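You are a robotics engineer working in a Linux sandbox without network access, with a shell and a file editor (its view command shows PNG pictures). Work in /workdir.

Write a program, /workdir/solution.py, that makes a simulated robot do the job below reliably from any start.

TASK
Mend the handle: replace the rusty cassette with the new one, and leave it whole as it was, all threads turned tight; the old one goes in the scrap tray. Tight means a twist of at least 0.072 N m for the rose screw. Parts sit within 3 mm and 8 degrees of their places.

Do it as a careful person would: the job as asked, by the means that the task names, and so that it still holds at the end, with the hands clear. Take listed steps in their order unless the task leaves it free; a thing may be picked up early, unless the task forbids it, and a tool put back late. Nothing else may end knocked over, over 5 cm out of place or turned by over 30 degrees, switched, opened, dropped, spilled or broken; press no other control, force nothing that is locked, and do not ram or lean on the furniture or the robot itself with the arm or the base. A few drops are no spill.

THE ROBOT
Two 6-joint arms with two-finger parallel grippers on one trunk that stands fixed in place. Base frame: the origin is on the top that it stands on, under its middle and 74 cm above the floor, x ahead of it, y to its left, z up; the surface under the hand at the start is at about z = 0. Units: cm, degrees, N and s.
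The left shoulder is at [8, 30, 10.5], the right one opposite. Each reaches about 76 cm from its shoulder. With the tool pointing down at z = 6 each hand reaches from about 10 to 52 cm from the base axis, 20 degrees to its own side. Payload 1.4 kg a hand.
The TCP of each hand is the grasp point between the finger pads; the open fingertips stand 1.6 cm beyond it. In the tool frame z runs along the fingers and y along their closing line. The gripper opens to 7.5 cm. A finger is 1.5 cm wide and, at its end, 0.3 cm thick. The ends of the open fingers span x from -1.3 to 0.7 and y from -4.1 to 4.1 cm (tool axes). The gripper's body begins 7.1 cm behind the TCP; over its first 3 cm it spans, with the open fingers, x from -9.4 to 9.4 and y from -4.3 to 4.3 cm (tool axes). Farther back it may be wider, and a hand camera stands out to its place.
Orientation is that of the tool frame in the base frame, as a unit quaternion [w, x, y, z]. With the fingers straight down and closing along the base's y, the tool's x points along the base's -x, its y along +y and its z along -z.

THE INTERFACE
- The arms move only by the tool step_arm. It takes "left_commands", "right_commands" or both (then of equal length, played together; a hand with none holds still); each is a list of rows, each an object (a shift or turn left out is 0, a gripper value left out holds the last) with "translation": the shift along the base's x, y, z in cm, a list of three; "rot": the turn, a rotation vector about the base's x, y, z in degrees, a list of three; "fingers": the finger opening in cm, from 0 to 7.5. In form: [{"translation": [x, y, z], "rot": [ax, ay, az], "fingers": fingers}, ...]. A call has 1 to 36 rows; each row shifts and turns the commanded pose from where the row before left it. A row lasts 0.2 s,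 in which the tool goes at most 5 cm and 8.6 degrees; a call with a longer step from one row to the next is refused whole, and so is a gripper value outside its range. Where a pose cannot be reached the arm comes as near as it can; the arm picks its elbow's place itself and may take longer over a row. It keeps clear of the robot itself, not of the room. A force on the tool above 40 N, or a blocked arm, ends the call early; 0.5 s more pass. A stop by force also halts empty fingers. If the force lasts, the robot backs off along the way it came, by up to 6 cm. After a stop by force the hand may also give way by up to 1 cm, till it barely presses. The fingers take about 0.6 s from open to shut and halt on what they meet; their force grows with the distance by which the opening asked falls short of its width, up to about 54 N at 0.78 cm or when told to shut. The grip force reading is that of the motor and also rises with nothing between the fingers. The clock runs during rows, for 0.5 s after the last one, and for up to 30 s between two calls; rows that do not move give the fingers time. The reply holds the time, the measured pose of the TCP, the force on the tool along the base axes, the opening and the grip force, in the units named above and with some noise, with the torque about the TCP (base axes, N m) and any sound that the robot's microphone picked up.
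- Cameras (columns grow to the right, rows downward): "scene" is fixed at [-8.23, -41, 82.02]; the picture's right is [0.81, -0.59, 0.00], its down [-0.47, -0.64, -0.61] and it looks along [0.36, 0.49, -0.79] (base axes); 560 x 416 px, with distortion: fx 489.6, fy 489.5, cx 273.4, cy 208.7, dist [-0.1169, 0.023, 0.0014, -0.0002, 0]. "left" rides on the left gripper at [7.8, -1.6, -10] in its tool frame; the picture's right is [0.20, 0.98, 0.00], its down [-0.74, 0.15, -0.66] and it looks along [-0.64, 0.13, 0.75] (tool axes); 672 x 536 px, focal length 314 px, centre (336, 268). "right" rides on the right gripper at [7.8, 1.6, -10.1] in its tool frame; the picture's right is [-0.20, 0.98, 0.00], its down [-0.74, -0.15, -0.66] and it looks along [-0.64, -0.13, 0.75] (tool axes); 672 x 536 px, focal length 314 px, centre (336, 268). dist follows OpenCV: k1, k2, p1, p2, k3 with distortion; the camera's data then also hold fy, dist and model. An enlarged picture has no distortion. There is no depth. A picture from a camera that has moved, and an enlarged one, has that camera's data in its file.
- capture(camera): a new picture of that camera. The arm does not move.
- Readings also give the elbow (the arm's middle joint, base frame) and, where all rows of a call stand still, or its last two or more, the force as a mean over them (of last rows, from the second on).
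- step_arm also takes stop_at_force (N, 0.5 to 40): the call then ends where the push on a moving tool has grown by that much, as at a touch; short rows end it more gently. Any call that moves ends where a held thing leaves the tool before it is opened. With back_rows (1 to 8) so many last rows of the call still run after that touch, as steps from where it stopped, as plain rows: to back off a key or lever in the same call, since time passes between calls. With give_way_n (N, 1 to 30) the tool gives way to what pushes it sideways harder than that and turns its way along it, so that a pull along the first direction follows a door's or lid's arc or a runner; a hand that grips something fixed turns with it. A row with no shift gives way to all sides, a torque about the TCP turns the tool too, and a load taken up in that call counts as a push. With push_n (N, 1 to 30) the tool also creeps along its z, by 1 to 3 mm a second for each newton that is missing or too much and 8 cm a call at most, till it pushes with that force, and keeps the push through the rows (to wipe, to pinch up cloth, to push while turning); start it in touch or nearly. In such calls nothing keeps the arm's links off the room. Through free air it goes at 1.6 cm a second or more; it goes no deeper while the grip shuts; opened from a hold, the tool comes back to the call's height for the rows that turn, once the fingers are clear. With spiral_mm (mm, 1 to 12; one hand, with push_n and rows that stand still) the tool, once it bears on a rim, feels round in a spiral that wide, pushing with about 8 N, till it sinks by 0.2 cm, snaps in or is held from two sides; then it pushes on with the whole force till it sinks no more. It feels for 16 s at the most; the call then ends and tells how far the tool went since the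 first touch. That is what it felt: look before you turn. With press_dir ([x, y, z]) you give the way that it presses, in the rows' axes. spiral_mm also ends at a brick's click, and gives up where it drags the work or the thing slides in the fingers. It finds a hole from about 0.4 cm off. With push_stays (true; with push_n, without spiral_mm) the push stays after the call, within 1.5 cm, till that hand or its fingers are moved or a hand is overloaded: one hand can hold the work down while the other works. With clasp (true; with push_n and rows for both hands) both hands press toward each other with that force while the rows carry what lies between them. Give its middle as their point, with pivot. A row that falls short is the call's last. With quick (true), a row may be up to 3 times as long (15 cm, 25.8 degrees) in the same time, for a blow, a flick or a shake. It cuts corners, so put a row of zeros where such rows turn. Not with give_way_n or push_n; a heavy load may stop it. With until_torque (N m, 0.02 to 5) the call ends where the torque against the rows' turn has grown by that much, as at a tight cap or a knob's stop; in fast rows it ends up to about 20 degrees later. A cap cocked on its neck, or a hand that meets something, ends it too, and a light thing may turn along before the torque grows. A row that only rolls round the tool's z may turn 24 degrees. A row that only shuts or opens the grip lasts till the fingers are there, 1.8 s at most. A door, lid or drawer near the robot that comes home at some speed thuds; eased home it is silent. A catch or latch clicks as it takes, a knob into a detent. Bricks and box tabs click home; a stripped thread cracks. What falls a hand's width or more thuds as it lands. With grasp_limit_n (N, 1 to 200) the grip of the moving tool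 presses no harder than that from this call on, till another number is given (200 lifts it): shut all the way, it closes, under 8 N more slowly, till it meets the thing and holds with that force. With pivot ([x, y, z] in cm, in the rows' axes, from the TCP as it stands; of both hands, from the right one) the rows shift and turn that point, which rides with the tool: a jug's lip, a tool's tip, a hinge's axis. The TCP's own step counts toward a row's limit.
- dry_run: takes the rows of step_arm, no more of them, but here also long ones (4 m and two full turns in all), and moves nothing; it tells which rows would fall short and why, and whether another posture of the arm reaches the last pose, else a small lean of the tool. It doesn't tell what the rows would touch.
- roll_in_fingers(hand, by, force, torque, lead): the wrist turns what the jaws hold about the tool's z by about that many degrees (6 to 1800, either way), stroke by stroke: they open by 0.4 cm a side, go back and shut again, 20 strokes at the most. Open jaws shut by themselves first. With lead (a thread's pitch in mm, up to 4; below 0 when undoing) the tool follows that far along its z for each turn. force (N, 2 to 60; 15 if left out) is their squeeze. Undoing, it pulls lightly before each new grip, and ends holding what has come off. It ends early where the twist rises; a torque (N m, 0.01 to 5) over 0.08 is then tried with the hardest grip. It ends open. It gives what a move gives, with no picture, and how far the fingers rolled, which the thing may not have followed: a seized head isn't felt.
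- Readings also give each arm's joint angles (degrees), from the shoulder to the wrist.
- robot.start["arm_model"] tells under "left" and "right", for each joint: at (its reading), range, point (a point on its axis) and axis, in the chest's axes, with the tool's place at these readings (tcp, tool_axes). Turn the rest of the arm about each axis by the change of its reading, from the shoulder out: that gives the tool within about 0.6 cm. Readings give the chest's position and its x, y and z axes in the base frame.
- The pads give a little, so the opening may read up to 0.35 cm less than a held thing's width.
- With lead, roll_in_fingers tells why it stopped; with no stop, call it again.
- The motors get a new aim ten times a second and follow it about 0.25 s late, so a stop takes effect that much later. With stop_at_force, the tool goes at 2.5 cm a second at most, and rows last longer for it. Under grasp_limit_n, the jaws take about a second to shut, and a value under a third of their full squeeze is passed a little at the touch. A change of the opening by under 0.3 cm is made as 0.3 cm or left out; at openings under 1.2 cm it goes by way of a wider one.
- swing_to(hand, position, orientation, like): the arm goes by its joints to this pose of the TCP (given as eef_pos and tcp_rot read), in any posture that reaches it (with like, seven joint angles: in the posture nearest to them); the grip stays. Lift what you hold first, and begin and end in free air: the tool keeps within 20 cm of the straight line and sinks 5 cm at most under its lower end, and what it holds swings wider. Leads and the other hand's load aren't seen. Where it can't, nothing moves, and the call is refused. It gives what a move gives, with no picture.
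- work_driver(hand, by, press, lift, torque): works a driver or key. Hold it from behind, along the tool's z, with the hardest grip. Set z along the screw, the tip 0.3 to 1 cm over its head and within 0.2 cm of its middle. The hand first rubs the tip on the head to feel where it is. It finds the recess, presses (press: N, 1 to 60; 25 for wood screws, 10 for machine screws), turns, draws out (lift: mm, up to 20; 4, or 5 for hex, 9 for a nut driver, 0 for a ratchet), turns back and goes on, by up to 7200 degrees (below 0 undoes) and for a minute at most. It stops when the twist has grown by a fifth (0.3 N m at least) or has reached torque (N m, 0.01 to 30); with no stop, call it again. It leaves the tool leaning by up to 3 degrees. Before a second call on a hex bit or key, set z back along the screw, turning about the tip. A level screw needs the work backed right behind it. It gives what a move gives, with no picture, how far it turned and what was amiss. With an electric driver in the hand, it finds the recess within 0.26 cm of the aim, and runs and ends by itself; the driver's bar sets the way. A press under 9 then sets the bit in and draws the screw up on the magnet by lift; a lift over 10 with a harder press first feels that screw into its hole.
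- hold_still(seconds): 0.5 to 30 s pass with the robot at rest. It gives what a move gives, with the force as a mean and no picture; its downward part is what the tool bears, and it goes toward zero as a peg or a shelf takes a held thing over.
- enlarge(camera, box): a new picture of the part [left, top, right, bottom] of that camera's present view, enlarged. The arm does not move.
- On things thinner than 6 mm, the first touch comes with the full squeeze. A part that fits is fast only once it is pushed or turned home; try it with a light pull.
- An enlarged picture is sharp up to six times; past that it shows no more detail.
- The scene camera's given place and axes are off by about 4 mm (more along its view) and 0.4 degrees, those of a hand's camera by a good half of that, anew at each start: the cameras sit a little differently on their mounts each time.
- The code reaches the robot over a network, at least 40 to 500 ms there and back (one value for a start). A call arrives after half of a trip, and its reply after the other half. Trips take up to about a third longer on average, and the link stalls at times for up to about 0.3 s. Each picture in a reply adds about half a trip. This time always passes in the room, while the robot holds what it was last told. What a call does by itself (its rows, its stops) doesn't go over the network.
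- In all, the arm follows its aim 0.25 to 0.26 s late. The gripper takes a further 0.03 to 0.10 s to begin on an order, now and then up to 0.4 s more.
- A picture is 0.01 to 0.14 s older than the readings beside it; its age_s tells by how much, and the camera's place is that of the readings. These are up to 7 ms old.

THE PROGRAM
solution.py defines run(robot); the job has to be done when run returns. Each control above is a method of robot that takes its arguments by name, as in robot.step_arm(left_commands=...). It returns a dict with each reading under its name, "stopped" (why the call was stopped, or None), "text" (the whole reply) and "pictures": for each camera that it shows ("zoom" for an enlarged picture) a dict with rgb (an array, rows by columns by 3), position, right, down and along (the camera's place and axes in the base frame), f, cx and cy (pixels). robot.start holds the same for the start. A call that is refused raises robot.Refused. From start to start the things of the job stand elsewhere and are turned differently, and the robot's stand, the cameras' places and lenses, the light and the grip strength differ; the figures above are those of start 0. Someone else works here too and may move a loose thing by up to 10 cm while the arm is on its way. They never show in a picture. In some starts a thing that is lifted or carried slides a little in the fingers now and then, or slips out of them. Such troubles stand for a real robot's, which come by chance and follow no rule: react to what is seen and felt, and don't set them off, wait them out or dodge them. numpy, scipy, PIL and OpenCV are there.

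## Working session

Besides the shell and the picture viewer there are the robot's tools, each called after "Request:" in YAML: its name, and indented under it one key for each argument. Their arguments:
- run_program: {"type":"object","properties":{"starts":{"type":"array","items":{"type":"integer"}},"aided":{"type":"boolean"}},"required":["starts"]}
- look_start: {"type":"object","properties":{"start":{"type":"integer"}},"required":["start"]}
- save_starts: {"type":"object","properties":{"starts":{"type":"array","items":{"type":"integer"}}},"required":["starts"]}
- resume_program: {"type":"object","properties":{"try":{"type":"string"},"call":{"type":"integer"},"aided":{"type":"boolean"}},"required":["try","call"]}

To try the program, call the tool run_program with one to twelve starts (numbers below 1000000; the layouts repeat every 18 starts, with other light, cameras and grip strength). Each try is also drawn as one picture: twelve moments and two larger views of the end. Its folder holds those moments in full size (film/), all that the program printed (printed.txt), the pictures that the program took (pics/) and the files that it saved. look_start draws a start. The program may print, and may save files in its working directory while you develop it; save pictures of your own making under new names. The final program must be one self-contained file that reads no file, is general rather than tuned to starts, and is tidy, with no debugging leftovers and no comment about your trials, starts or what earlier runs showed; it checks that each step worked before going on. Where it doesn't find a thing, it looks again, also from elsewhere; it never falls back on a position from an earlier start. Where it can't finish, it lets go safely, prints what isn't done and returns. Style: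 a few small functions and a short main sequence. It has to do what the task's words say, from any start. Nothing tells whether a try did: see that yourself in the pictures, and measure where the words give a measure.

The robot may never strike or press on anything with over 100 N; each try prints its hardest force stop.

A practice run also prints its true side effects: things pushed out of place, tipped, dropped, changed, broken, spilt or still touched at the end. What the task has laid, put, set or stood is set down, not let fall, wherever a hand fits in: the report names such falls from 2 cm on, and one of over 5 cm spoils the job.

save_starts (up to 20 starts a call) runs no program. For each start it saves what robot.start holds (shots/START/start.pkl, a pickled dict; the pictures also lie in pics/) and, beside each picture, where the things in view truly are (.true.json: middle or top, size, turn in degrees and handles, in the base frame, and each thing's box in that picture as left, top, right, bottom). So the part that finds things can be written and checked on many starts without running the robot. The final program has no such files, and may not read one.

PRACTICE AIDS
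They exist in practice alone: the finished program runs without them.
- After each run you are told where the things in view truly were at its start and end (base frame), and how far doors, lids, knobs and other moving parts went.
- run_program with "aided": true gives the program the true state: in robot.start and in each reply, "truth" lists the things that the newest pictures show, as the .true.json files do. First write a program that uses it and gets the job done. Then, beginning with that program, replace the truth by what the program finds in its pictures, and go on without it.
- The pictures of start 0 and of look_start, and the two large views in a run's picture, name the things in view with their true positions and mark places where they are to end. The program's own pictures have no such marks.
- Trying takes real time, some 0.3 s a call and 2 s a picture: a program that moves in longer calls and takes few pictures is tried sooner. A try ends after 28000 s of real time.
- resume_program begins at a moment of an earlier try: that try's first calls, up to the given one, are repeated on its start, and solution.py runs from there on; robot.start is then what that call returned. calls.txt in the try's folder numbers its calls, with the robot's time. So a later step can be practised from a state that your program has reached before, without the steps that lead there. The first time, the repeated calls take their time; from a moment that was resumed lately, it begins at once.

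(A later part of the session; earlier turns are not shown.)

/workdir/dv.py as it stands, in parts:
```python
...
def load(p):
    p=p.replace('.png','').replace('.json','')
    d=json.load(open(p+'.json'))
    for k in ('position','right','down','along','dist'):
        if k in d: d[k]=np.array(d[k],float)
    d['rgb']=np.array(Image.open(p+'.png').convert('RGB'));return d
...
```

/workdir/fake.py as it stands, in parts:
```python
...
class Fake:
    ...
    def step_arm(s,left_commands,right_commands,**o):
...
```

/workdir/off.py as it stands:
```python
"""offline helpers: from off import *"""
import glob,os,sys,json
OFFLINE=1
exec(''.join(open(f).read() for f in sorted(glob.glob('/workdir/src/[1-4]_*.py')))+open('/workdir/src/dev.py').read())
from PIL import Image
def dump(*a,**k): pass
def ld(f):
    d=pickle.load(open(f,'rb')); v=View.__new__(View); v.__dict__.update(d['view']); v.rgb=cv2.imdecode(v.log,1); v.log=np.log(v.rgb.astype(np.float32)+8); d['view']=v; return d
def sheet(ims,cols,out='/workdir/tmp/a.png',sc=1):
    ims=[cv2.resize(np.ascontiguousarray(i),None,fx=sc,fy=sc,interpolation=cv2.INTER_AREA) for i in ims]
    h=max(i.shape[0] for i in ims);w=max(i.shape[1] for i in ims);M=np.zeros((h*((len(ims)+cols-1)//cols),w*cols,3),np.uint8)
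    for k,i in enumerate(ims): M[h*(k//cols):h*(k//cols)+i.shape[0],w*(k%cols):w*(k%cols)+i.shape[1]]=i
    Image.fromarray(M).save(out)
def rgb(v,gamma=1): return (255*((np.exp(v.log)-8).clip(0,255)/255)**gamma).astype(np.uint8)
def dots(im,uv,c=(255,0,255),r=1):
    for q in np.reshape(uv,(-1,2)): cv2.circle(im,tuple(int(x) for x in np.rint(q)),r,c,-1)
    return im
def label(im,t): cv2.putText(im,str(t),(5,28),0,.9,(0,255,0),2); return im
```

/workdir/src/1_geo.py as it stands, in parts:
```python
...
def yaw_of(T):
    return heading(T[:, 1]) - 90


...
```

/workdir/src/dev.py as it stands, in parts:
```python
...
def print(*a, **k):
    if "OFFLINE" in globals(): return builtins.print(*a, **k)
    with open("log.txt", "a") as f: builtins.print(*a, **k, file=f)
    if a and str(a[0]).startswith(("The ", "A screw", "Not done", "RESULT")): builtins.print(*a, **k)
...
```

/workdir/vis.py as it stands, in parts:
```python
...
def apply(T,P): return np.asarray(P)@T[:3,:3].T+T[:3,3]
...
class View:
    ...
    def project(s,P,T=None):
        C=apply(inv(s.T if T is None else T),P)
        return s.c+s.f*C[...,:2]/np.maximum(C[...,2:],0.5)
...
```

```bash
cd /workdir && cat t19.py; cat t20.py; ls runs/060_start234/ | grep -E "^d" | tr '\n' ' ' | cut -c1-2500
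```

```text
from off import *
ims=[]
run=sys.argv[1]
for f in sorted(glob.glob(f'runs/{run}/d*_last.pkl')):
    n=int(os.path.basename(f)[1:4]); d=ld(glob.glob(f'runs/{run}/d{n-1:03d}_*')[0]); v=d['view']; T=d['found']; push=pickle.load(open(f,'rb'))['push']
    im=rgb(v,.7); c=v.project(apply(T,[0,0,1.6])).astype(int)
    crop=cv2.resize(im[c[1]-90:c[1]+90,c[0]-75:c[0]+75],None,fx=3,fy=3,interpolation=cv2.INTER_CUBIC)
    label(crop,f'{n} {push[:2]} {yaw_of(d["tool"]):.0f}'); ims.append(crop)
sheet(ims[:6],3)
from off import *
import re
pl=handle_parts()[2]
def cam_fix(d):
    v,tool=d['view'],d['tool']; e=door_edges(v,10)
    f=least_squares(lambda x:np.r_[edge_misfit(pose(x[:3])@about(tool[:3,3],x[3:])@v.T,e),x/[.1,.1,.1,.4,.4,.4]],np.zeros(6),loss='soft_l1')
    return pose(f.x[:3])@about(tool[:3,3],f.x[3:])
for run in sorted(glob.glob(f'runs/{sys.argv[1]}*')):
    print(run[5:]); L=open(run+'/log.txt').read().split('\n'); res=[]; drop=None
    for l in L:
        if l.startswith('drop'): drop=[x for x in eval(l[15:l.rindex(')]')+2])[2:]]
        if l.startswith('truly') and drop:
            s=eval(l[15:l.rindex(')]')+2])[2:]
            res.append(' '.join(f'{b[1]}/{b[2]}/{wrap(b[3]-a[3]):.0f}' for a,b in zip(drop,s))); drop=None
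    for f,r in zip(sorted(glob.glob(f'{run}/d*_last.pkl')),res):
        n=int(os.path.basename(f)[1:4]); z=ld(glob.glob(f'{run}/d{n-1:03d}_*')[0]); d=ld(f); e=ld(glob.glob(f'{run}/d{n+1:03d}_*')[0])
        if z['found'] is None: print('  none',r); continue
        own=screw_heads(z['view'],z['found'],1.2); held=inv(z['tool'])@z['found']; out=[]
        for q in (d,e):
            R=(cam_fix(q)@q['tool']@held)[:3,:3]; yaw=wrap(yaw_of(pose(R=R)),180)
            c=d['push']*.04*(1-abs(yaw)/6)
            out.append(np.ravel([(c+R@(o+[0,y,-2.1]))[:2]-[0,y*np.sign(R[1,1])] for o,y in zip(own,SCREWS)]))
        print(f'  {n:3d}',d['push'][:2].astype(int),round(yaw_of(d['tool'])),out[0],out[1],r)
d001_tip.pkl d002_tip.pkl d003_tip.pkl d004_tip.pkl d005_tip.pkl d006_tip.pkl d007_tip.pkl d008_wide.pkl d009_locate.pkl d010_wide.pkl d011_locate.pkl d012_locate.pkl d013_held.pkl d014_locate.pkl d015_locate.pkl d016_held.pkl d017_locate.pkl d018_locate.pkl d019_held.pkl d020_locate.pkl d021_locate.pkl d022_nodoor.pkl d023_locate.pkl d024_held.pkl d025_locate.pkl d026_locate.pkl d027_held.pkl d028_locate.pkl d029_locate.pkl d030_held.pkl d031_held.pkl d032_turn.pkl d033_held.pkl d034_turn.pkl d035_held.pkl d036_turn.pkl d037_held.pkl d038_last.pkl d039_down.pkl d040_locate.pkl d041_heads.pkl d042_wide.pkl d043_locate.pkl d044_locate.pkl d045_held.pkl d046_held.pkl d047_held.pkl d048_held.pkl d049_turn.pkl d050_held.pkl d051_turn.pkl d052_held.pkl d053_turn.pkl d054_held.pkl d055_last.pkl d056_down.pkl d057_locate.pkl d058_heads.pkl d059_wide.pkl d060_locate.pkl d061_locate.pkl d062_held.pkl d063_held.pkl d064_held.pkl d065_held.pkl d066_held.pkl d067_held.pkl d068_held.pkl d069_held.pkl d070_held.pkl d071_held.pkl d072_held.pkl d073_held.pkl d074_held.pkl d075_held.pkl d076_held.pkl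 d077_locate.pkl 
```

```bash
cd /workdir && cat > t23.py <<'E'
from off import *
ims=[]
for run,k in [('234',0),('231',0),('227',1),('233',0),('235',0),('224',0)]:
    run='060_start'+run; f=sorted(glob.glob(f'runs/{run}/d*_last.pkl'))[k]
    n=int(os.path.basename(f)[1:4]); d=ld(glob.glob(f'runs/{run}/d{n-1:03d}_*')[0]); v=d['view']; T=d['found']; push=pickle.load(open(f,'rb'))['push']
    im=rgb(v,.7); c=v.project(apply(T,[0,0,1.2])).astype(int)
    crop=cv2.resize(im[max(c[1]-130,0):c[1]+110,max(c[0]-150,0):c[0]+150],None,fx=2,fy=2,interpolation=cv2.INTER_CUBIC)
    label(crop,f'{run[-3:]} {push[:2]} {yaw_of(d["tool"]):.0f}'); ims.append(crop)
sheet(ims,3)
E
OMP_NUM_THREADS=1 python3 t23.py
```

```text
(no output)
```

View /workdir/tmp/a.png

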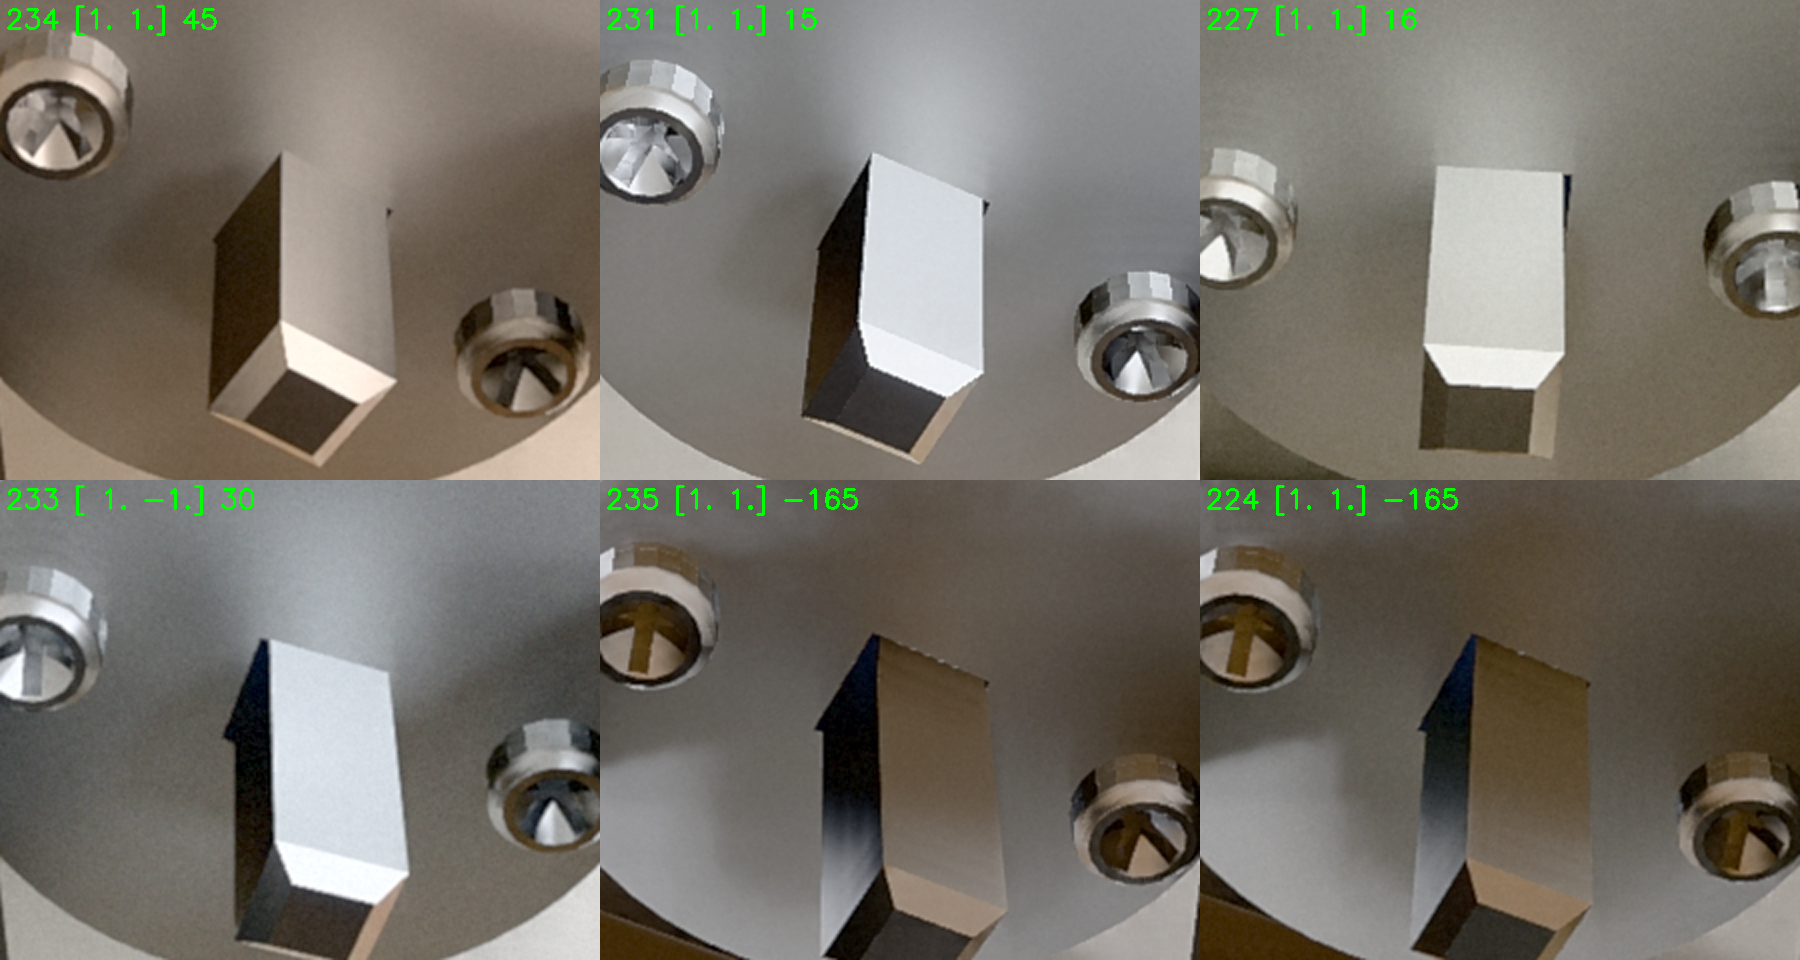

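```bash
cd /workdir && ls runs/027_start12 | head -20 | tr '\n' ' '; grep -n -B12 -A3 "119" runs/027_start12/printed.txt | cut -c1-220 | head -50; cat x5.py
```

```text
calls.txt d001_tip.pkl d002_tip.pkl d003_tip.pkl d004_tip.pkl d005_scene.pkl d006_scene.pkl d007_wide.pkl d008_locate.pkl d009_held.pkl d010_wide.pkl d011_locate.pkl d012_wide.pkl d013_locate.pkl d014_held.pkl d015_wide.pkl d016_locate.pkl d017_screw.pkl d018_screwed.pkl d019_screw.pkl 169-stops 1        [([0.0, 0.0, 4.0], 0, 3.5, -91.0), ([0.0, 0.0, 4.9], 0, 4.5, -90.0), ([0.0, 1.8, 4.2], 0, 2.8, -172.0), ([0.1, -1.7, 4.9], 17, 3.3, 63.0)] [0.8 0.2 1.2]
170-  | back [-0.01  0.16  0.05] [0.5 1.1 1.2]   stop: stopped in row 3 (right hand): the torque grew by the amount asked; the commande [-0.01  1.76  7.23]
171-     [-0.01 -0.04  0.15] 5.48 [0.4 0.9 1.7] -0.02 0.72 630.4
172-stops 2        [([0.0, 0.0, 4.0], 0, 3.5, -91.0), ([0.0, 0.0, 4.9], 0, 4.5, -90.0), ([0.0, 1.8, 4.2], 0, 2.8, -172.0), ([0.1, -1.7, 4.9], 17, 3.3, 63.0)] [0.4 0.9 1.7]
173-  | back [0.11 0.03 0.01] [ 0.4  0.3 -0.3]     [-0.07 -0.17  0.06] 5.48 [-1.8  0.6  0.6] 0.12 0.72 638.3
174-  | back [-0.14  0.03 -0.  ] [0.7 0.6 0.3]after          [([0.0, 0.0, 4.0], 0, 3.5, -91.0), ([0.0, 0.0, 4.9], 0, 4.5, -90.0), ([0.0, 1.8, 4.2], 0, 2.8, -174.0), ([0.1, -1.7, 4.9], 17, 3.3, 63.0)] [0.3 0.5 0. ]
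175-=== STEP 11 tighten after call 357 t 642.4
176-SCREW -1.8 right 88.0 -16.0 642.4 call 357
177-   door right 3 of 3 0.9 [-0.01 -0.07  0.03] [-0.08 -0.1  -0.03]
178-before         [([0.0, 0.0, 4.0], 0, 3.5, -91.0), ([0.0, 0.0, 4.9], 0, 4.5, -90.0), ([0.0, 1.8, 4.2], 0, 2.8), ([0.1, -1.7, 4.9], 17, 3.3)] [-1.2  0.7  0. ]
179-   stop: stopped in row 7 (right hand): the force on the tool changed by as much as was a [ 0.01 -1.82  6.98]
180-   touch [-0.1 -0.7  1.6] [ 0.01 -1.82  6.98]
181:  | back [ 0.09 -0.14  0.04] [-0.6 -0.2 -1.1]   stop: stopped in row 4 (right hand): the force on the tool passed its limit at 119 N ( [-0.21 -1.94  7.83]
182-     [-0.21 -0.14  0.55] 5.68 [ 0.8 -0.1  0.5] 0.02 1.01 661.4
183-stood          [([0.0, 0.0, 4.0], 0, 3.5, -91.0), ([0.0, 0.0, 4.9], 0, 4.5, -95.0), ([0.0, 1.8, 4.2], 0, 2.8), ([1.0, -4.6, 3.8], 84, 3.1)] [ 0.8 -0.1  0.5]
184-  | back [ 0.13 -0.09  0.03] [-0.3 -0.7 -1. ]     [0.03 0.05 0.03] 5.68 [-0.9 -0.7  0.2] 0.03 0.0 666.3
_s = Job.start_screws
def upset(job, y, d):
    yaws = job.choose_stroke(y); hand = job.hand; yaw = square_on(yaws)
    top = at_screw(y, yaw, job.feel_plate(y, yaw) + .2)
    hand.settle(top, .05); hand.step([{"fingers": 0}, {}, {}], grasp_limit_n=15)
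    hand.move(raised(top, .55), speed=.3, stop_at_force=8)
    hand.move(pose([*d, .5]) @ top, speed=.2); hand.move(pose([*d, .3]) @ top, speed=.2); screws(hand, "upset")
    hand.step([{"fingers": NARROW}, {}], grasp_limit_n=200); hand.grip(WIDE)
    hand.follow([hand.within_reach(at_screw(y, yaw, z)) for z in (7, 10)], stop_at_force=15)
def start_screws(job):
    print("NATURAL"); _s(job)
    rng=np.random.default_rng(int(abs(job.origin).sum()*1000))
    for k in range(6):
        d=np.array([rng.choice([-1,1])*rng.uniform(.15,.35), rng.uniform(-.15,.15)])
        print("UPSET", SCREWS[k%2], d); upset(job, SCREWS[k%2], d); _s(job)
Job.start_screws = start_screws
```

```bash
cd /workdir && ls -d src_bak*; grep -l "def stand_up" src_bak*/*.py; grep -h -A32 "def stand_up" $(grep -l "def stand_up" src_bak*/*.py | tail -1) | cut -c1-200; for d in runs/035_*; do echo $d; grep -E "^(upset|stood|truly|before|after|stir)" $d/log.txt | sed 's/  */ /g' | cut -c1-200 | head -5; done | head -50
```

```text
src_bak1
src_bak2
src_bak3
src_bak4
src_bak5
src_bak6
src_bak7
src_bak2/4_job.py
src_bak3/4_job.py
src_bak4/4_job.py
src_bak5/4_job.py
    def stand_up(self, y, shift):
        """Rights a leaning screw with a light grip, and stirs its tip down into the thread."""
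        yaws = self.choose_stroke(y)
        hand, yaw = self.hand, square_on(yaws)
        top = pose([shift, 0, 0]) @ at_screw(y, yaw, self.feel_plate(y, yaw) + .45)
        hand.settle(top, .05)
        hand.step([{"fingers": 0}, {}, {}], grasp_limit_n=6)
        print("   light grip", hand.width, hand.force, (hand.tool - top)[:3, 3]); screws(hand, "gripped")  #DEV
        circle = ring(.1, 0, count=8)
        way = np.r_[circle, circle, [[0, 0, 0]]] - np.outer(np.linspace(0, .35, 17), [0, 0, 1])
        hand.follow([pose(step) @ top for step in way], stop_at_force=10)
        print("   stirred", hand.width, hand.force, (hand.tool - top)[:3, 3]); screws(hand, "stirred")  #DEV
        hand.step([{"fingers": NARROW}, {}], grasp_limit_n=200)
        hand.grip(WIDE)
        hand.follow([hand.within_reach(at_screw(y, yaw, z)) for z in (7, 10)], stop_at_force=15)

    @retried
    def start_screws(self):
        """Sees to it that both screws stand upright in their threads."""
        for shift in (0, 0, .1, -.1, 0):
            leaning = [y for y, upright in zip(SCREWS, self.stands(LOOSE_TOP)) if not upright]
            if not leaning:
                return
            self.stand_up(leaning[0], shift)
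        raise Failed("it does not stand up")

    @retried
    def undo(self, y, turns=THREAD + 1.4):
        yaws = self.choose_stroke(y)
        print("SCREW", y, self.hand.side, yaws[0], yaws[-1], TRUTH.get("t"), "call", TRUTH.get("n"))  #DEV
        self.spin(y, yaws, self.feel_plate(y, square_on(yaws)), 0, turns)
        self.leave_screw(y, yaws)

runs/035_start110
truly [([0.0, 0.0, 4.0], 0, 3.5, -90.0), ([0.0, 0.0, 4.9], 0, 4.5, -90.0), ([0.0, 1.8, 4.7], 0, 3.3, -52.0), ([0.0, -1.8, 4.7], 0, 3.3, -68.0)] [0. 0.5 0.2]
upset [([0.0, 0.0, 4.0], 0, 3.5, -90.0), ([0.0, 0.0, 4.9], 0, 4.5, -89.0), ([0.1, 1.8, 5.0], 0, 3.6), ([0.0, -1.8, 4.7], 0, 3.3)] [0.4 0.4 0.3]
truly [([0.0, 0.0, 4.0], 0, 3.5, -90.0), ([0.0, 0.0, 4.9], 0, 4.5, -92.0), ([0.2, 1.8, 4.7], 8, 3.2, -47.0), ([0.0, -1.8, 4.7], 0, 3.3, -68.0)] [ 0.5 -0.1 0.7]
stirred [([0.0, 0.0, 4.0], 0, 3.5, -90.0), ([0.0, 0.0, 4.9], 0, 4.5, -92.0), ([0.0, 1.8, 4.7], 0, 3.3), ([0.0, -1.8, 4.7], 0, 3.3)] [-0.4 0.6 3.4]
truly [([0.0, 0.0, 4.0], 0, 3.5, -90.0), ([0.0, 0.0, 4.9], 0, 4.5, -92.0), ([0.0, 1.8, 4.7], 0, 3.3, -47.0), ([0.0, -1.8, 4.7], 0, 3.3, -68.0)] [ 0.3 -0.2 0. ]
runs/035_start118
truly [([0.0, 0.0, 4.0], 0, 3.5, 90.0), ([0.0, 0.0, 4.9], 0, 4.5, -90.0), ([-0.2, 1.8, 4.9], 12, 3.4, 38.0), ([0.0, -1.8, 4.7], 0, 3.3, -83.0)] [0.6 0.5 0.3]
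stirred [([0.0, 0.0, 4.0], 0, 3.5, 89.0), ([0.0, 0.0, 4.9], 0, 4.5, -89.0), ([-0.5, 1.2, 6.0], 13, 4.5), ([0.0, -1.8, 4.7], 0, 3.3)] [-1.2 -1.4 -0.2]
truly [([0.0, 0.0, 4.0], 0, 3.5, 89.0), ([0.0, 0.0, 4.9], 0, 4.5, -84.0), ([-1.0, 1.5, 5.8], 55, 4.4, -99.0), ([0.0, -1.8, 4.7], 0, 3.3, -83.0)] [ 1.2 0.8 -0.5]
truly [([0.0, 0.0, 4.0], 0, 3.5, 89.0), ([0.0, 0.0, 4.9], 0, 4.5, -84.0), ([-1.2, 1.5, 5.6], 82, 4.7, -78.0), ([0.0, -1.8, 4.7], 0, 3.3, -83.0)] [-0.3 0.5 0.9]
truly [([0.0, 0.0, 4.0], 0, 3.5, 89.0), ([0.0, 0.0, 4.9], 0, 4.5, -84.0), ([-1.2, 1.4, 5.6], 82, 4.7, -78.0), ([0.0, -1.8, 4.7], 0, 3.3, -83.0)] [0.9 0.4 0.1]
runs/035_start120
truly [([0.0, 0.0, 4.0], 0, 3.5, -90.0), ([0.0, 0.0, 4.9], 0, 4.5, -87.0), ([0.0, 1.8, 4.7], 0, 3.3, 17.0), ([0.0, -1.8, 4.7], 0, 3.3, -72.0)] [ 0.5 0.6 -0.2]
upset [([0.0, 0.0, 4.0], 0, 3.5, -90.0), ([0.0, 0.0, 4.9], 0, 4.5, -87.0), ([-0.3, 1.8, 5.0], 0, 3.5), ([0.0, -1.8, 4.7], 0, 3.3)] [-0.1 -0.1 0.1]
truly [([0.0, 0.0, 4.0], 0, 3.5, -93.0), ([0.0, 0.0, 4.9], 0, 4.5, -93.0), ([0.0, 1.8, 4.7], 0, 3.3, -74.0), ([0.0, -1.8, 4.7], 0, 3.3, -72.0)] [-0.3 -0.6 -0.1]
upset [([0.0, 0.0, 4.0], 0, 3.5, -93.0), ([0.0, 0.0, 4.9], 0, 4.5, -93.0), ([0.0, 1.8, 4.7], 0, 3.3), ([0.1, -1.7, 5.0], 0, 3.6)] [0.8 0.3 0.6]
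truly [([0.0, 0.0, 4.0], 0, 3.5, -93.0), ([0.0, 0.0, 4.9], 0, 4.5, -93.0), ([0.0, 1.8, 4.7], 0, 3.3, -74.0), ([-0.2, -1.7, 4.9], 13, 3.3, -81.0)] [ 0.1 -0.8 0.6]
runs/035_start121
truly [([0.0, 0.0, 4.0], 0, 3.5, -90.0), ([0.0, 0.0, 4.9], 0, 4.5, -91.0), ([0.0, 1.8, 4.7], 0, 3.3, -65.0), ([0.0, -1.8, 4.7], 0, 3.3, -19.0)] [0.4 0.5 0.2]
upset [([0.0, 0.0, 4.0], 0, 3.5, -90.0), ([0.0, 0.0, 4.9], 0, 4.5, -91.0), ([-0.2, 1.7, 5.1], 0, 3.6), ([0.0, -1.8, 4.7], 0, 3.3)] [-1.3 -0.7 0.1]
truly [([0.0, 0.0, 4.0], 0, 3.5, -91.0), ([0.0, 0.0, 4.9], 0, 4.5, -91.0), ([0.1, 1.7, 4.9], 18, 3.3, -77.0), ([0.0, -1.8, 4.7], 0, 3.3, -19.0)] [1. 1.1 0.3]
stirred [([0.0, 0.0, 4.0], 0, 3.5, -91.0), ([0.0, 0.0, 4.9], 0, 4.5, -91.0), ([-0.1, 1.7, 5.0], 10, 3.4), ([0.0, -1.8, 4.7], 0, 3.3)] [1. 1.4 5.6]
truly [([0.0, 0.0, 4.0], 0, 3.5, -91.0), ([0.0, 0.0, 4.9], 0, 4.5, -91.0), ([0.2, 1.7, 4.9], 18, 3.3, -77.0), ([0.0, -1.8, 4.7], 0, 3.3, -19.0)] [ 1.7 -0.9 1.1]
runs/035_start122
truly [([0.0, 0.0, 4.0], 0, 3.5, 91.0), ([0.0, 0.0, 4.9], 0, 4.5, -91.0), ([0.0, 1.8, 4.7], 0, 3.3, 55.0), ([0.0, -1.8, 4.7], 0, 3.3, -121.0)] [-1.6 -0.5 0. ]
upset [([0.0, 0.0, 4.0], 0, 3.5, 89.0), ([0.0, 0.0, 4.9], 0, 4.5, -92.0), ([0.3, 1.9, 5.0], 0, 3.5), ([0.0, -1.8, 4.7], 0, 3.3)] [0.6 0.1 0.6]
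truly [([0.0, 0.0, 4.0], 0, 3.5, 89.0), ([0.0, 0.0, 4.9], 0, 4.5, -92.0), ([0.3, 1.9, 5.0], 0, 3.5, 54.0), ([0.0, -1.8, 4.7], 0, 3.3, -121.0)] [ 1.1 0.9 -0.7]
stirred [([0.0, 0.0, 4.0], 0, 3.5, 89.0), ([0.0, 0.0, 4.9], 0, 4.5, -92.0), ([0.2, 1.9, 5.0], 5, 3.5), ([0.0, -1.8, 4.7], 0, 3.3)] [0.2 0.8 4.7]
truly [([0.0, 0.0, 4.0], 0, 3.5, 91.0), ([0.0, 0.0, 4.9], 0, 4.5, -89.0), ([-0.2, 1.8, 4.7], 4, 3.3, 150.0), ([0.0, -1.8, 4.7], 0, 3.3, -121.0)] [ 0.8 -0.2 -0.4]
runs/035_start123
runs/035_start124
truly [([0.0, 0.0, 4.0], 0, 3.5, -90.0), ([0.0, 0.0, 4.9], 0, 4.5, 90.0), ([0.0, -1.8, 4.7], 0, 3.3, 144.0), ([0.0, 1.8, 4.7], 0, 3.3, -143.0)] [ 0.4 -0.3 -0.4]
upset [([0.0, 0.0, 4.0], 0, 3.5, -90.0), ([0.0, 0.0, 4.9], 0, 4.5, 90.0), ([0.0, -1.8, 4.7], 0, 3.3), ([0.2, 1.7, 5.1], 1, 3.6)] [ 0.4 0.6 -0.6]
truly [([0.0, 0.0, 4.0], 0, 3.5, -93.0), ([0.0, 0.0, 4.9], 0, 4.5, 89.0), ([0.0, -1.8, 4.7], 0, 3.3, 144.0), ([-2.1, 6.1, 3.8], 84, 3.1, -148.0)] [-0.5 0.2 -1. ]
stirred [([0.0, 0.0, 4.0], 0, 3.5, -93.0), ([0.0, 0.0, 4.9], 0, 4.5, 89.0), ([0.0, -1.8, 4.7], 0, 3.3), ([-2.1, 6.1, 3.8], 84, 3.1)] [0.4 0. 0.2]
truly [([0.0, 0.0, 4.0], 0, 3.5, -93.0), ([0.0, 0.0, 4.9], 0, 4.5, 89.0), ([0.0, -1.8, 4.7], 0, 3.3, 144.0), ([-2.1, 6.1, 3.8], 84, 3.1, -148.0)] [ 0.5 -0.6 0.2]
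runs/035_start125
truly [([0.0, 0.0, 4.0], 0, 3.5, 85.0), ([0.0, 0.0, 4.9], 0, 4.5, -90.0), ([0.1, 2.0, 5.8], 18, 4.3, 119.0)] [0.3 0.8 0.6]
stirred [([0.0, 0.0, 4.0], 0, 3.5, 85.0), ([0.0, 0.0, 4.9], 1, 4.5, -90.0), ([0.0, 2.1, 5.8], 18, 4.3), ([-18.2, 3.9, 0.3], 84, -0.4)] [1.3 0.2 4.6]
truly [([0.0, 0.0, 4.0], 0, 3.5, 85.0), ([0.0, 0.0, 4.9], 0, 4.5, -90.0), ([-0.1, 1.9, 4.9], 10, 3.4, 101.0)] [ 0.9 0.6 -0.4]
stirred [([0.0, 0.0, 4.0], 0, 3.5, 85.0), ([0.0, 0.0, 4.9], 0, 4.5, -90.0), ([0.1, 1.9, 4.9], 8, 3.4), ([-18.2, 3.9, 0.3], 84, -0.4)] [-0.6 0.8 5. ]
truly [([0.0, 0.0, 4.0], 0, 3.5, 85.0), ([0.0, 0.0, 4.9], 0, 4.5, -90.0), ([0.1, 1.9, 4.9], 9, 3.4, 101.0)] [0.3 1.2 0.4]
runs/035_start126
truly [([0.0, 0.0, 4.0], 0, 3.5, -90.0), ([0.0, 0.0, 4.9], 0, 4.5, 90.0), ([-0.2, -1.8, 4.9], 11, 3.4, -162.0), ([0.0, 1.8, 4.7], 0, 3.3, 22.0)] [ 0.5 1.2 -0.1]
stirred [([0.0, 0.0, 4.0], 0, 3.5, -90.0), ([0.0, 0.0, 4.9], 0, 4.5, 90.0), ([-0.1, -1.7, 4.9], 11, 3.4), ([0.0, 1.8, 4.7], 0, 3.3)] [-1. -0.3 3.5]
truly [([0.0, 0.0, 4.0], 0, 3.5, -90.0), ([0.0, 0.0, 4.9], 0, 4.5, 90.0), ([-0.1, -1.7, 4.9], 11, 3.4, -164.0), ([0.0, 1.8, 4.7], 0, 3.3, 22.0)] [-0.1 0.6 0.8]
stirred [([0.0, 0.0, 4.0], 0, 3.5, -90.0), ([0.0, 0.0, 4.9], 0, 4.5, 90.0), ([-0.2, -1.7, 4.9], 12, 3.4), ([0.0, 1.8, 4.7], 0, 3.3)] [ 1.1 -0.4 3.7]
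truly [([0.0, 0.0, 4.0], 0, 3.5, -90.0), ([0.0, 0.0, 4.9], 0, 4.5, 90.0), ([-0.2, -1.7, 4.9], 11, 3.4, -165.0), ([0.0, 1.8, 4.7], 0, 3.3, 22.0)] [-0.5 1. -0.1]
runs/035_start127
```

```bash
cd /workdir; sed -n 220,227p runs/058_start217/calls.txt | cut -c1-330; cat > probe.sh <<'E'
cat > solution.py <<F
import numpy as np
from scipy.spatial.transform import Rotation as R
SIDE="$1"
def run(robot):
    def go(rows,**k): return robot.step_arm(**{SIDE+"_commands":rows,("left" if SIDE=="right" else "right")+"_commands":[{}]*len(rows)},**k)
    def q(s): w,x,y,z=s[SIDE+"_tcp_rot"]; return R.from_quat([x,y,z,w])
    def T():
        r=robot.enlarge(camera=SIDE,box=[250,215,420,351])
        t=sorted((t for t in r["truth"] if t["name"] in("rose screw",) and t["centre"][2]>2),key=lambda t:(t["name"],-t["centre"][1]))
        return " | ".join(f'{x["centre"]} {x["tilt"]}/{x["foot_top_z"][0]}/{x["yaw"]:.0f}' for x in t)
    s=go([{"rot":$2},{},{}],pivot=[0,0,-1.5]); a=T(); robot.capture(camera=SIDE)
    e=go([{"translation":[0,0,-.95]},{}])
    print("PROBE",$2,np.degrees((q(s)*q(robot.start).inv()).as_rotvec()).round(1),a,"->",T())
F
E
sh probe.sh right "[0,0,1.0]"
```

```text
220 515.9 s step_arm
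221 516.3 s enlarge
222 518.1 s step_arm
223 518.5 s capture
224 519.7 s step_arm
225 521.0 s step_arm
226 521.3 s enlarge
```

Request:
resume_program:
  try: "058_start217"
  call: 224
  aided: true

```text
start 217: the program ran to its end; ended at 524 s after 5 calls; force stops 0; side effects: handle plate is still touched; picture: runs/061_start217/film.png
truly, at the start (base frame, cm): new cassette middle [22.5, -20.5, 0.5], turned 69.0 degrees; rose cover middle [28.0, -2.5, 4.8], turned -90.0 degrees; door lever middle [28.0, 2.4, 8.1], turned -90.0 degrees; handle scrap top [38.5, 27.8, 0.4], turned -76.0 degrees; scrap tray middle [38.5, 27.8, 1.1], turned -76.0 degrees; cross screwdriver middle [19.6, 22.6, 1.5], turned -113.0 degrees; door handle leaflet middle [57.5, -4.6, 13.3], turned -97.0 degrees
truly, at the end (base frame, cm): new cassette middle [22.5, -20.5, 0.5], turned 69.0 degrees; rose plate middle [28.0, -2.5, 5.2], turned -89.0 degrees; rose screw middle [28.0, -0.7, 4.7], turned 57.0 degrees; rose screw middle [28.0, -4.3, 4.7], turned -8.0 degrees; rose cover middle [28.0, 9.4, 4.8], turned -30.0 degrees; door lever middle [22.5, -5.3, 2.8], turned -90.0 degrees; rusty cassette middle [28.0, -2.5, 4.0], turned -87.0 degrees; handle scrap top [38.5, 27.8, 0.4], turned -76.0 degrees; cross screwdriver middle [19.6, 22.6, 1.5], turned -113.0 degrees; scrap tray middle [38.5, 27.8, 1.1], turned -76.0 degrees; door handle leaflet middle [57.5, -4.6, 13.3], turned -97.0 degrees
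PROBE [0, 0, 1.0] [-0.3  0.   1.1] [28.0, -0.7, 5.3] 1/3.8/46 | [28.0, -4.3, 5.3] 1/3.8/-21 -> [28.0, -0.7, 4.7] 0/3.3/57 | [28.0, -4.3, 4.7] 0/3.3/-8
```

```bash
cd /workdir && sh probe.sh right "[0,0,0.0]"
```

```text
(no output)
```

Request:
resume_program:
  try: "058_start217"
  call: 224
  aided: true

```text
start 217: the program ran to its end; ended at 524 s after 5 calls; force stops 0; side effects: handle plate is still touched; picture: runs/062_start217/film.png
truly, at the start (base frame, cm): new cassette middle [22.5, -20.5, 0.5], turned 69.0 degrees; rose cover middle [28.0, -2.5, 4.8], turned -90.0 degrees; door lever middle [28.0, 2.4, 8.1], turned -90.0 degrees; handle scrap top [38.5, 27.8, 0.4], turned -76.0 degrees; scrap tray middle [38.5, 27.8, 1.1], turned -76.0 degrees; cross screwdriver middle [19.6, 22.6, 1.5], turned -113.0 degrees; door handle leaflet middle [57.5, -4.6, 13.3], turned -97.0 degrees
truly, at the end (base frame, cm): new cassette middle [22.5, -20.5, 0.5], turned 69.0 degrees; rose plate middle [28.0, -2.5, 5.2], turned -90.0 degrees; rose screw middle [27.9, -0.8, 4.9], turned 32.0 degrees; rose screw middle [28.2, -4.4, 4.9], turned -75.0 degrees; rose cover middle [28.0, 9.4, 4.8], turned -30.0 degrees; door lever middle [22.5, -5.3, 2.8], turned -90.0 degrees; rusty cassette middle [28.0, -2.5, 4.0], turned -90.0 degrees; handle scrap top [38.5, 27.8, 0.4], turned -76.0 degrees; cross screwdriver middle [19.6, 22.6, 1.5], turned -113.0 degrees; scrap tray middle [38.5, 27.8, 1.1], turned -76.0 degrees; door handle leaflet middle [57.5, -4.6, 13.3], turned -97.0 degrees
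PROBE [0, 0, 0.0] [0. 0. 0.] [28.0, -0.7, 5.3] 1/3.9/45 | [28.0, -4.3, 5.3] 1/3.8/-22 -> [27.9, -0.8, 4.9] 9/3.4/32 | [28.2, -4.4, 4.9] 12/3.3/-75
```

```bash
cd /workdir && sh probe.sh right "[0,0,2.2]"
```

```text
(no output)
```

Request:
resume_program:
  try: "058_start217"
  call: 224
  aided: true

```text
start 217: the program ran to its end; ended at 524 s after 5 calls; force stops 0; side effects: handle plate is still touched; picture: runs/063_start217/film.png
truly, at the start (base frame, cm): new cassette middle [22.5, -20.5, 0.5], turned 69.0 degrees; rose cover middle [28.0, -2.5, 4.8], turned -90.0 degrees; door lever middle [28.0, 2.4, 8.1], turned -90.0 degrees; handle scrap top [38.5, 27.8, 0.4], turned -76.0 degrees; scrap tray middle [38.5, 27.8, 1.1], turned -76.0 degrees; cross screwdriver middle [19.6, 22.6, 1.5], turned -113.0 degrees; door handle leaflet middle [57.5, -4.6, 13.3], turned -97.0 degrees
truly, at the end (base frame, cm): new cassette middle [22.5, -20.5, 0.5], turned 69.0 degrees; rose plate middle [28.0, -2.5, 5.1], turned -87.0 degrees; rose screw middle [28.1, -0.7, 4.9], turned 58.0 degrees; rose screw middle [28.2, -4.3, 4.9], turned 129.0 degrees; rose cover middle [28.0, 9.4, 4.8], turned -30.0 degrees; door lever middle [22.5, -5.3, 2.8], turned -90.0 degrees; rusty cassette middle [28.0, -2.5, 4.0], turned -94.0 degrees; handle scrap top [38.5, 27.8, 0.4], turned -76.0 degrees; cross screwdriver middle [19.6, 22.6, 1.5], turned -113.0 degrees; scrap tray middle [38.5, 27.8, 1.1], turned -76.0 degrees; door handle leaflet middle [57.5, -4.6, 13.3], turned -97.0 degrees
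PROBE [0, 0, 2.2] [-0.3  0.1  2.3] [27.9, -0.7, 5.3] 1/3.9/47 | [28.1, -4.3, 5.3] 1/3.8/-20 -> [28.1, -0.7, 4.9] 10/3.4/58 | [28.2, -4.3, 4.9] 14/3.3/129
```

```bash
cd /workdir && sh probe.sh right "[0,0,-1.0]"
```

```text
(no output)
```

Request:
resume_program:
  try: "058_start217"
  call: 224
  aided: true

```text
start 217: the program ran to its end; ended at 524 s after 5 calls; force stops 0; side effects: handle plate is still touched; picture: runs/064_start217/film.png
truly, at the start (base frame, cm): new cassette middle [22.5, -20.5, 0.5], turned 69.0 degrees; rose cover middle [28.0, -2.5, 4.8], turned -90.0 degrees; door lever middle [28.0, 2.4, 8.1], turned -90.0 degrees; handle scrap top [38.5, 27.8, 0.4], turned -76.0 degrees; scrap tray middle [38.5, 27.8, 1.1], turned -76.0 degrees; cross screwdriver middle [19.6, 22.6, 1.5], turned -113.0 degrees; door handle leaflet middle [57.5, -4.6, 13.3], turned -97.0 degrees
truly, at the end (base frame, cm): new cassette middle [22.5, -20.5, 0.5], turned 69.0 degrees; rose plate middle [28.0, -2.5, 5.1], turned -90.0 degrees; rose screw middle [27.9, -0.8, 4.8], turned 17.0 degrees; rose screw middle [28.0, -4.3, 4.7], turned -23.0 degrees; rose cover middle [28.0, 9.4, 4.8], turned -30.0 degrees; door lever middle [22.5, -5.3, 2.8], turned -90.0 degrees; rusty cassette middle [28.0, -2.5, 4.0], turned -89.0 degrees; handle scrap top [38.5, 27.8, 0.4], turned -76.0 degrees; cross screwdriver middle [19.6, 22.6, 1.5], turned -113.0 degrees; scrap tray middle [38.5, 27.8, 1.1], turned -76.0 degrees; door handle leaflet middle [57.5, -4.6, 13.3], turned -97.0 degrees
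PROBE [0, 0, -1.0] [-0.5  0.  -0.5] [28.0, -0.7, 5.3] 1/3.8/44 | [28.0, -4.3, 5.2] 1/3.8/-23 -> [27.9, -0.8, 4.8] 5/3.3/17 | [28.0, -4.3, 4.7] 0/3.3/-23
```

```bash
cd /workdir && sh probe.sh right "[-1.0,0,0]"
```

```text
(no output)
```

Request:
resume_program:
  try: "058_start217"
  call: 224
  aided: true

```text
start 217: the program ran to its end; ended at 524 s after 5 calls; force stops 0; side effects: handle plate is still touched; picture: runs/065_start217/film.png
truly, at the start (base frame, cm): new cassette middle [22.5, -20.5, 0.5], turned 69.0 degrees; rose cover middle [28.0, -2.5, 4.8], turned -90.0 degrees; door lever middle [28.0, 2.4, 8.1], turned -90.0 degrees; handle scrap top [38.5, 27.8, 0.4], turned -76.0 degrees; scrap tray middle [38.5, 27.8, 1.1], turned -76.0 degrees; cross screwdriver middle [19.6, 22.6, 1.5], turned -113.0 degrees; door handle leaflet middle [57.5, -4.6, 13.3], turned -97.0 degrees
truly, at the end (base frame, cm): new cassette middle [22.5, -20.5, 0.5], turned 69.0 degrees; rose plate middle [28.0, -2.5, 5.1], turned -89.0 degrees; rose screw middle [28.0, -0.7, 4.7], turned 46.0 degrees; rose screw middle [28.0, -4.3, 4.7], turned -22.0 degrees; rose cover middle [28.0, 9.4, 4.8], turned -30.0 degrees; door lever middle [22.5, -5.3, 2.8], turned -90.0 degrees; rusty cassette middle [28.0, -2.5, 4.0], turned -90.0 degrees; handle scrap top [38.5, 27.8, 0.4], turned -76.0 degrees; cross screwdriver middle [19.6, 22.6, 1.5], turned -113.0 degrees; scrap tray middle [38.5, 27.8, 1.1], turned -76.0 degrees; door handle leaflet middle [57.5, -4.6, 13.3], turned -97.0 degrees
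PROBE [-1.0, 0, 0] [-1.  -0.1  0.2] [28.0, -0.7, 5.3] 1/3.8/45 | [28.0, -4.3, 5.3] 1/3.8/-22 -> [28.0, -0.7, 4.7] 0/3.3/46 | [28.0, -4.3, 4.7] 0/3.3/-22
```

```bash
cd /workdir && sh probe.sh right "[1.0,0,0]"
```

```text
(no output)
```

Request:
resume_program:
  try: "058_start217"
  call: 224
  aided: true

```text
start 217: the program ran to its end; ended at 524 s after 5 calls; force stops 0; side effects: handle plate is still touched; picture: runs/066_start217/film.png
truly, at the start (base frame, cm): new cassette middle [22.5, -20.5, 0.5], turned 69.0 degrees; rose cover middle [28.0, -2.5, 4.8], turned -90.0 degrees; door lever middle [28.0, 2.4, 8.1], turned -90.0 degrees; handle scrap top [38.5, 27.8, 0.4], turned -76.0 degrees; scrap tray middle [38.5, 27.8, 1.1], turned -76.0 degrees; cross screwdriver middle [19.6, 22.6, 1.5], turned -113.0 degrees; door handle leaflet middle [57.5, -4.6, 13.3], turned -97.0 degrees
truly, at the end (base frame, cm): new cassette middle [22.5, -20.5, 0.5], turned 69.0 degrees; rose plate middle [28.0, -2.5, 5.1], turned -89.0 degrees; rose screw middle [27.9, -0.8, 4.9], turned -59.0 degrees; rose screw middle [27.9, -4.3, 4.9], turned -18.0 degrees; rose cover middle [28.0, 9.4, 4.8], turned -30.0 degrees; door lever middle [22.5, -5.3, 2.8], turned -90.0 degrees; rusty cassette middle [28.0, -2.5, 4.0], turned -90.0 degrees; handle scrap top [38.5, 27.8, 0.4], turned -76.0 degrees; cross screwdriver middle [19.6, 22.6, 1.5], turned -113.0 degrees; scrap tray middle [38.5, 27.8, 1.1], turned -76.0 degrees; door handle leaflet middle [57.5, -4.6, 13.3], turned -97.0 degrees
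PROBE [1.0, 0, 0] [0.2 0.  0.1] [28.0, -0.7, 5.3] 2/3.8/45 | [28.0, -4.3, 5.2] 2/3.8/-22 -> [27.9, -0.8, 4.9] 15/3.4/-59 | [27.9, -4.3, 4.9] 12/3.4/-18
```

```bash
cd /workdir && OMP_NUM_THREADS=1 timeout 550 python3 t20.py 060 2>&1 | sed 's/  */ /g' | cut -c1-130
```

```text
060_start224
 47 [1 1] -165 [-0. 0.01 0. -0.01] [-0. 0.01 0.01 -0.02] 0/3.3/0 0/3.3/0
 63 [-1 -1] -164 [ 0. 0.02 -0.01 0. ] [-0. 0.02 -0.01 0. ] 0/3.3/0 0/3.3/0
 79 [-1 -1] -164 [-0.02 -0. -0. -0. ] [-0.02 -0.01 -0. -0.01] 0/3.3/0 0/3.3/0
 95 [-1 -1] -165 [ 0.01 -0.01 -0. -0.01] [ 0.01 -0.01 0. -0.01] 0/3.3/0 0/3.3/0
060_start225
 44 [1 1] -44 [-0. 0.02 1.25 0.11] [0.01 0.02 1.27 0.11] 11/3.4/-116 11/3.4/-24
060_start226
 43 [1 1] 31 [-0. -0.02 0.01 0.01] [ 0. -0.01 0.01 0.02] 0/3.3/1 0/3.3/0
 60 [-1 -1] -14 [-0.01 -0.01 -0. -0. ] [-0.02 -0.02 -0. -0.01] 0/3.3/-1 0/3.3/4
060_start227
 36 [-1 -1] -164 [ 0. -0. 0.02 -0.01] [-0. 0.01 0.01 -0. ] 0/3.3/0 0/3.3/0
 53 [1 1] 16 [-0. 0.01 -0. -0. ] [-0. 0.01 0. -0. ] 12/3.4/32 0/3.3/-1
 68 [1 1] 48 [ 0. -0.05 -0.01 0.05] [ 0. -0.06 -0. 0.04] 13/3.4/-45 0/3.3/7
 83 [-1 1] 41 [-0.01 -0.03 0.01 0.03] [ 0.01 -0.02 -0. 0.04] 0/3.3/-51 20/3.4/22
 98 [-1 1] 48 [-0. 0.04 -0.01 -0.04] [ 0. 0.05 0. -0.03] 0/3.3/129 17/3.3/-46
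 113 [1 1] 41 [-0.01 0.04 -0.01 -0.03] [-0.01 0.05 -0.01 -0.02] 4/2.8/-115 13/3.4/11
 128 [-1 1] 51 [ 0.06 0.05 0.04 -0.04] [ 0.05 0.06 0.04 -0.04] 0/3.3/1 0/3.3/-1
 144 [1 1] 46 [ 0.01 0.01 -0. 0.01] [0.01 0.01 0. 0.01] 0/3.3/0 0/3.3/0
 160 [ 1 -1] 47 [ 0.02 0.02 -0. 0. ] [ 0.02 0.02 -0. 0. ] 15/3.3/7 11/3.4/14
 175 [-1 -1] 43 [ 0.12 -0.03 0.11 -0. ] [ 0.12 -0.02 0.1 0.01] 17/3.3/-75 0/3.3/-6
 190 [1 1] 48 [ 0.01 -0.05 0. 0.02] [ 0.02 -0.05 0.01 0.02] 0/3.3/-15 0/3.3/8
060_start228
 39 [1 1] 1 [ 0.01 0.02 0.01 -0.01] [ 0.01 0.02 0.02 -0.01] 0/3.3/0 0/3.3/0
 55 [1 1] 31 [ 0.02 -0. 0.01 0.01] [ 0.02 0.02 -0. 0.02] 0/3.3/1 15/3.3/-4
060_start229
 39 [1 1] 30 [ 0. 0.02 -0.01 -0.02] [ 0.01 0.02 -0.01 -0.02] 0/3.3/10 0/3.3/0
 55 [1 1] -15 [-0. 0.01 0.02 -0.02] [-0. 0.01 0.01 -0.02] 0/3.3/5 0/3.3/0
 71 [-1 -1] 4 [ 0. 0.08 0. -0.06] [-0. 0.08 0.01 -0.06] 0/3.3/159 13/3.2/-10
 86 [-1 -1] 24 [ 0.06 -0.07 0.03 0.07] [ 0.05 -0.07 0.03 0.07] 3/3.7/5 0/3.3/29
 101 [1 1] 30 [ 0. 0.11 -0. 0.15] [-0.01 0.13 0.01 0.17] 4/4.5/1 9/3.4/-6
 116 [1 1] 26 [-0.07 -0.29 -0.14 0.12] [-0.06 -0.29 -0.14 0.12] 14/3.3/34 20/3.3/159
 131 [ 1 -1] 31 [-0.07 0.1 -0.04 -0.11] [-0.06 0.1 -0.05 -0.11] 0/3.3/0 9/3.4/0
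 146 [ 1 -1] 34 [-0.02 -0.09 -0.03 0.06] [-0.02 -0.09 -0.03 0.07] 0/3.3/37 0/3.3/0
 162 [1 1] 19 [-0. -0. 0.01 0. ] [-0. -0. 0.01 0. ] 0/3.3/0 0/3.3/0
060_start230
 36 [-1 -1] -17 [ 0.02 -0.08 0. 0.1 ] [ 0.02 -0.07 0. 0.1 ] 0/3.3/-11 0/3.3/14
 52 [1 1] 16 [-0.01 -0.01 0.02 -0.01] [-0. -0.01 0.03 -0.01] 0/3.3/-2 0/3.3/-1
 68 [1 1] 1 [-0.01 -0.01 -0. 0.03] [-0. -0. 0.01 0.03] 0/3.3/0 0/3.3/0
060_start231
 52 [1 1] 15 [ 0.01 -0.01 0.01 -0. ] [ 0.01 -0.01 0.02 -0.01] 11/3.4/-131 0/3.3/-13
 67 [1 1] -138 [-0.02 0.02 -0.07 -0.02] [-0.03 0.02 -0.07 -0.02] 0/3.3/-161 0/3.3/1
 83 [1 1] 13 [ 0. -0. -0.01 0. ] [ 0.01 -0. 0. 0. ] 0/3.3/0 0/3.3/0
 99 [1 1] 13 [ 0. 0. -0. 0.01] [ 0.01 -0. 0. 0. ] 0/3.3/0 0/3.3/0
 115 [1 1] 12 [-0. -0. -0. 0.01] [ 0. -0.01 0. 0. ] 0/3.3/0 0/3.3/0
060_start232
 47 [1 1] 32 [-0.01 -0.01 0.01 0.02] [-0.01 -0.01 0.01 0.02] 0/3.3/-13 0/3.3/6
 63 [1 1] 30 [0.01 0.01 0.01 0. ] [0. 0.01 0. 0. ] 0/3.3/0 0/3.3/0
 79 [1 1] 31 [0.01 0.01 0.01 0. ] [0.01 0.01 0.01 0. ] 0/3.3/0 0/3.3/0
 95 [1 1] 30 [-0. -0.01 -0.01 0. ] [ 0. -0.02 -0. -0.01] 0/3.3/0 0/3.3/0
060_start233
 42 [ 1 -1] 30 [-0. 0.01 -0.02 0. ] [ 0. 0.01 -0.02 0. ] 15/3.4/-54 0/3.3/-9
 57 [ 1 -1] 28 [ 0.01 0.05 0.02 -0.07] [ 0.02 0.06 0.03 -0.07] 0/3.3/-44 15/3.3/3
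 72 [1 1] 33 [ 0.02 -0. 0.02 0. ] [ 0.01 -0.01 -0.01 -0.01] 0/3.3/-3 0/3.3/-10
 88 [1 1] 31 [ 0. 0.05 -0. -0.05] [ 0.01 0.05 0.01 -0.05] 0/3.3/0 0/3.3/0
 104 [1 1] 32 [-0.02 -0.01 0.01 0.01] [-0.02 -0.01 0.01 0.01] 0/3.3/-40 15/3.4/-179
 119 [1 1] 30 [ 0.01 0.02 0.01 -0.02] [ 0.01 0.04 -0.01 -0. ] 11/3.4/5 16/3.3/-19
 129 [-1 1] 31 [ 0. -0.02 0.01 0.04] [ 0.01 -0.01 0.01 0.05] 16/3.3/13 0/3.3/10
 144 [-1 1] -1 [ 0.09 -0.02 0.1 0.02] [ 0.09 -0.01 0.11 0.02] 0/3.3/-171 12/3.2/37
 159 [-1 -1] -4 [ 0.01 -0.07 0.02 0.06] [-0.01 -0.08 0.02 0.06] 0/3.3/0 0/3.3/0
 174 [ 1 -1] 4 [-0.04 -0.09 -0.03 0.06] [-0.03 -0.09 -0.02 0.06] 0/3.3/0 0/3.3/0
060_start234
 38 [1 1] 45 [-0. 0.01 -0. -0. ] [-0. 0.01 0.01 -0. ] 11/3.4/2 0/3.3/0
 55 [1 1] 40 [-0.01 -0.16 0.01 0.18] [-0. -0.16 0.01 0.18] 84/3.1/0 38/3.2/-5
060_start235
 49 [1 1] -165 [ 0.01 0.02 0.01 -0.02] [ 0.01 0. 0.01 -0.04] 0/3.3/19 0/3.3/0
 65 [1 1] -165 [-0. 0.01 -0.01 -0. ] [ 0. 0.01 -0. -0.01] 0/3.3/0 0/3.3/0
 81 [1 1] -166 [-0.01 0.01 0. -0.03] [-0. 0.01 -0. -0.03] 0/3.3/0 0/3.3/0
 97 [ 1 -1] -166 [-0.01 0. 0. -0. ] [-0. -0.01 -0. -0.01] 0/3.3/0 0/3.3/-1
```

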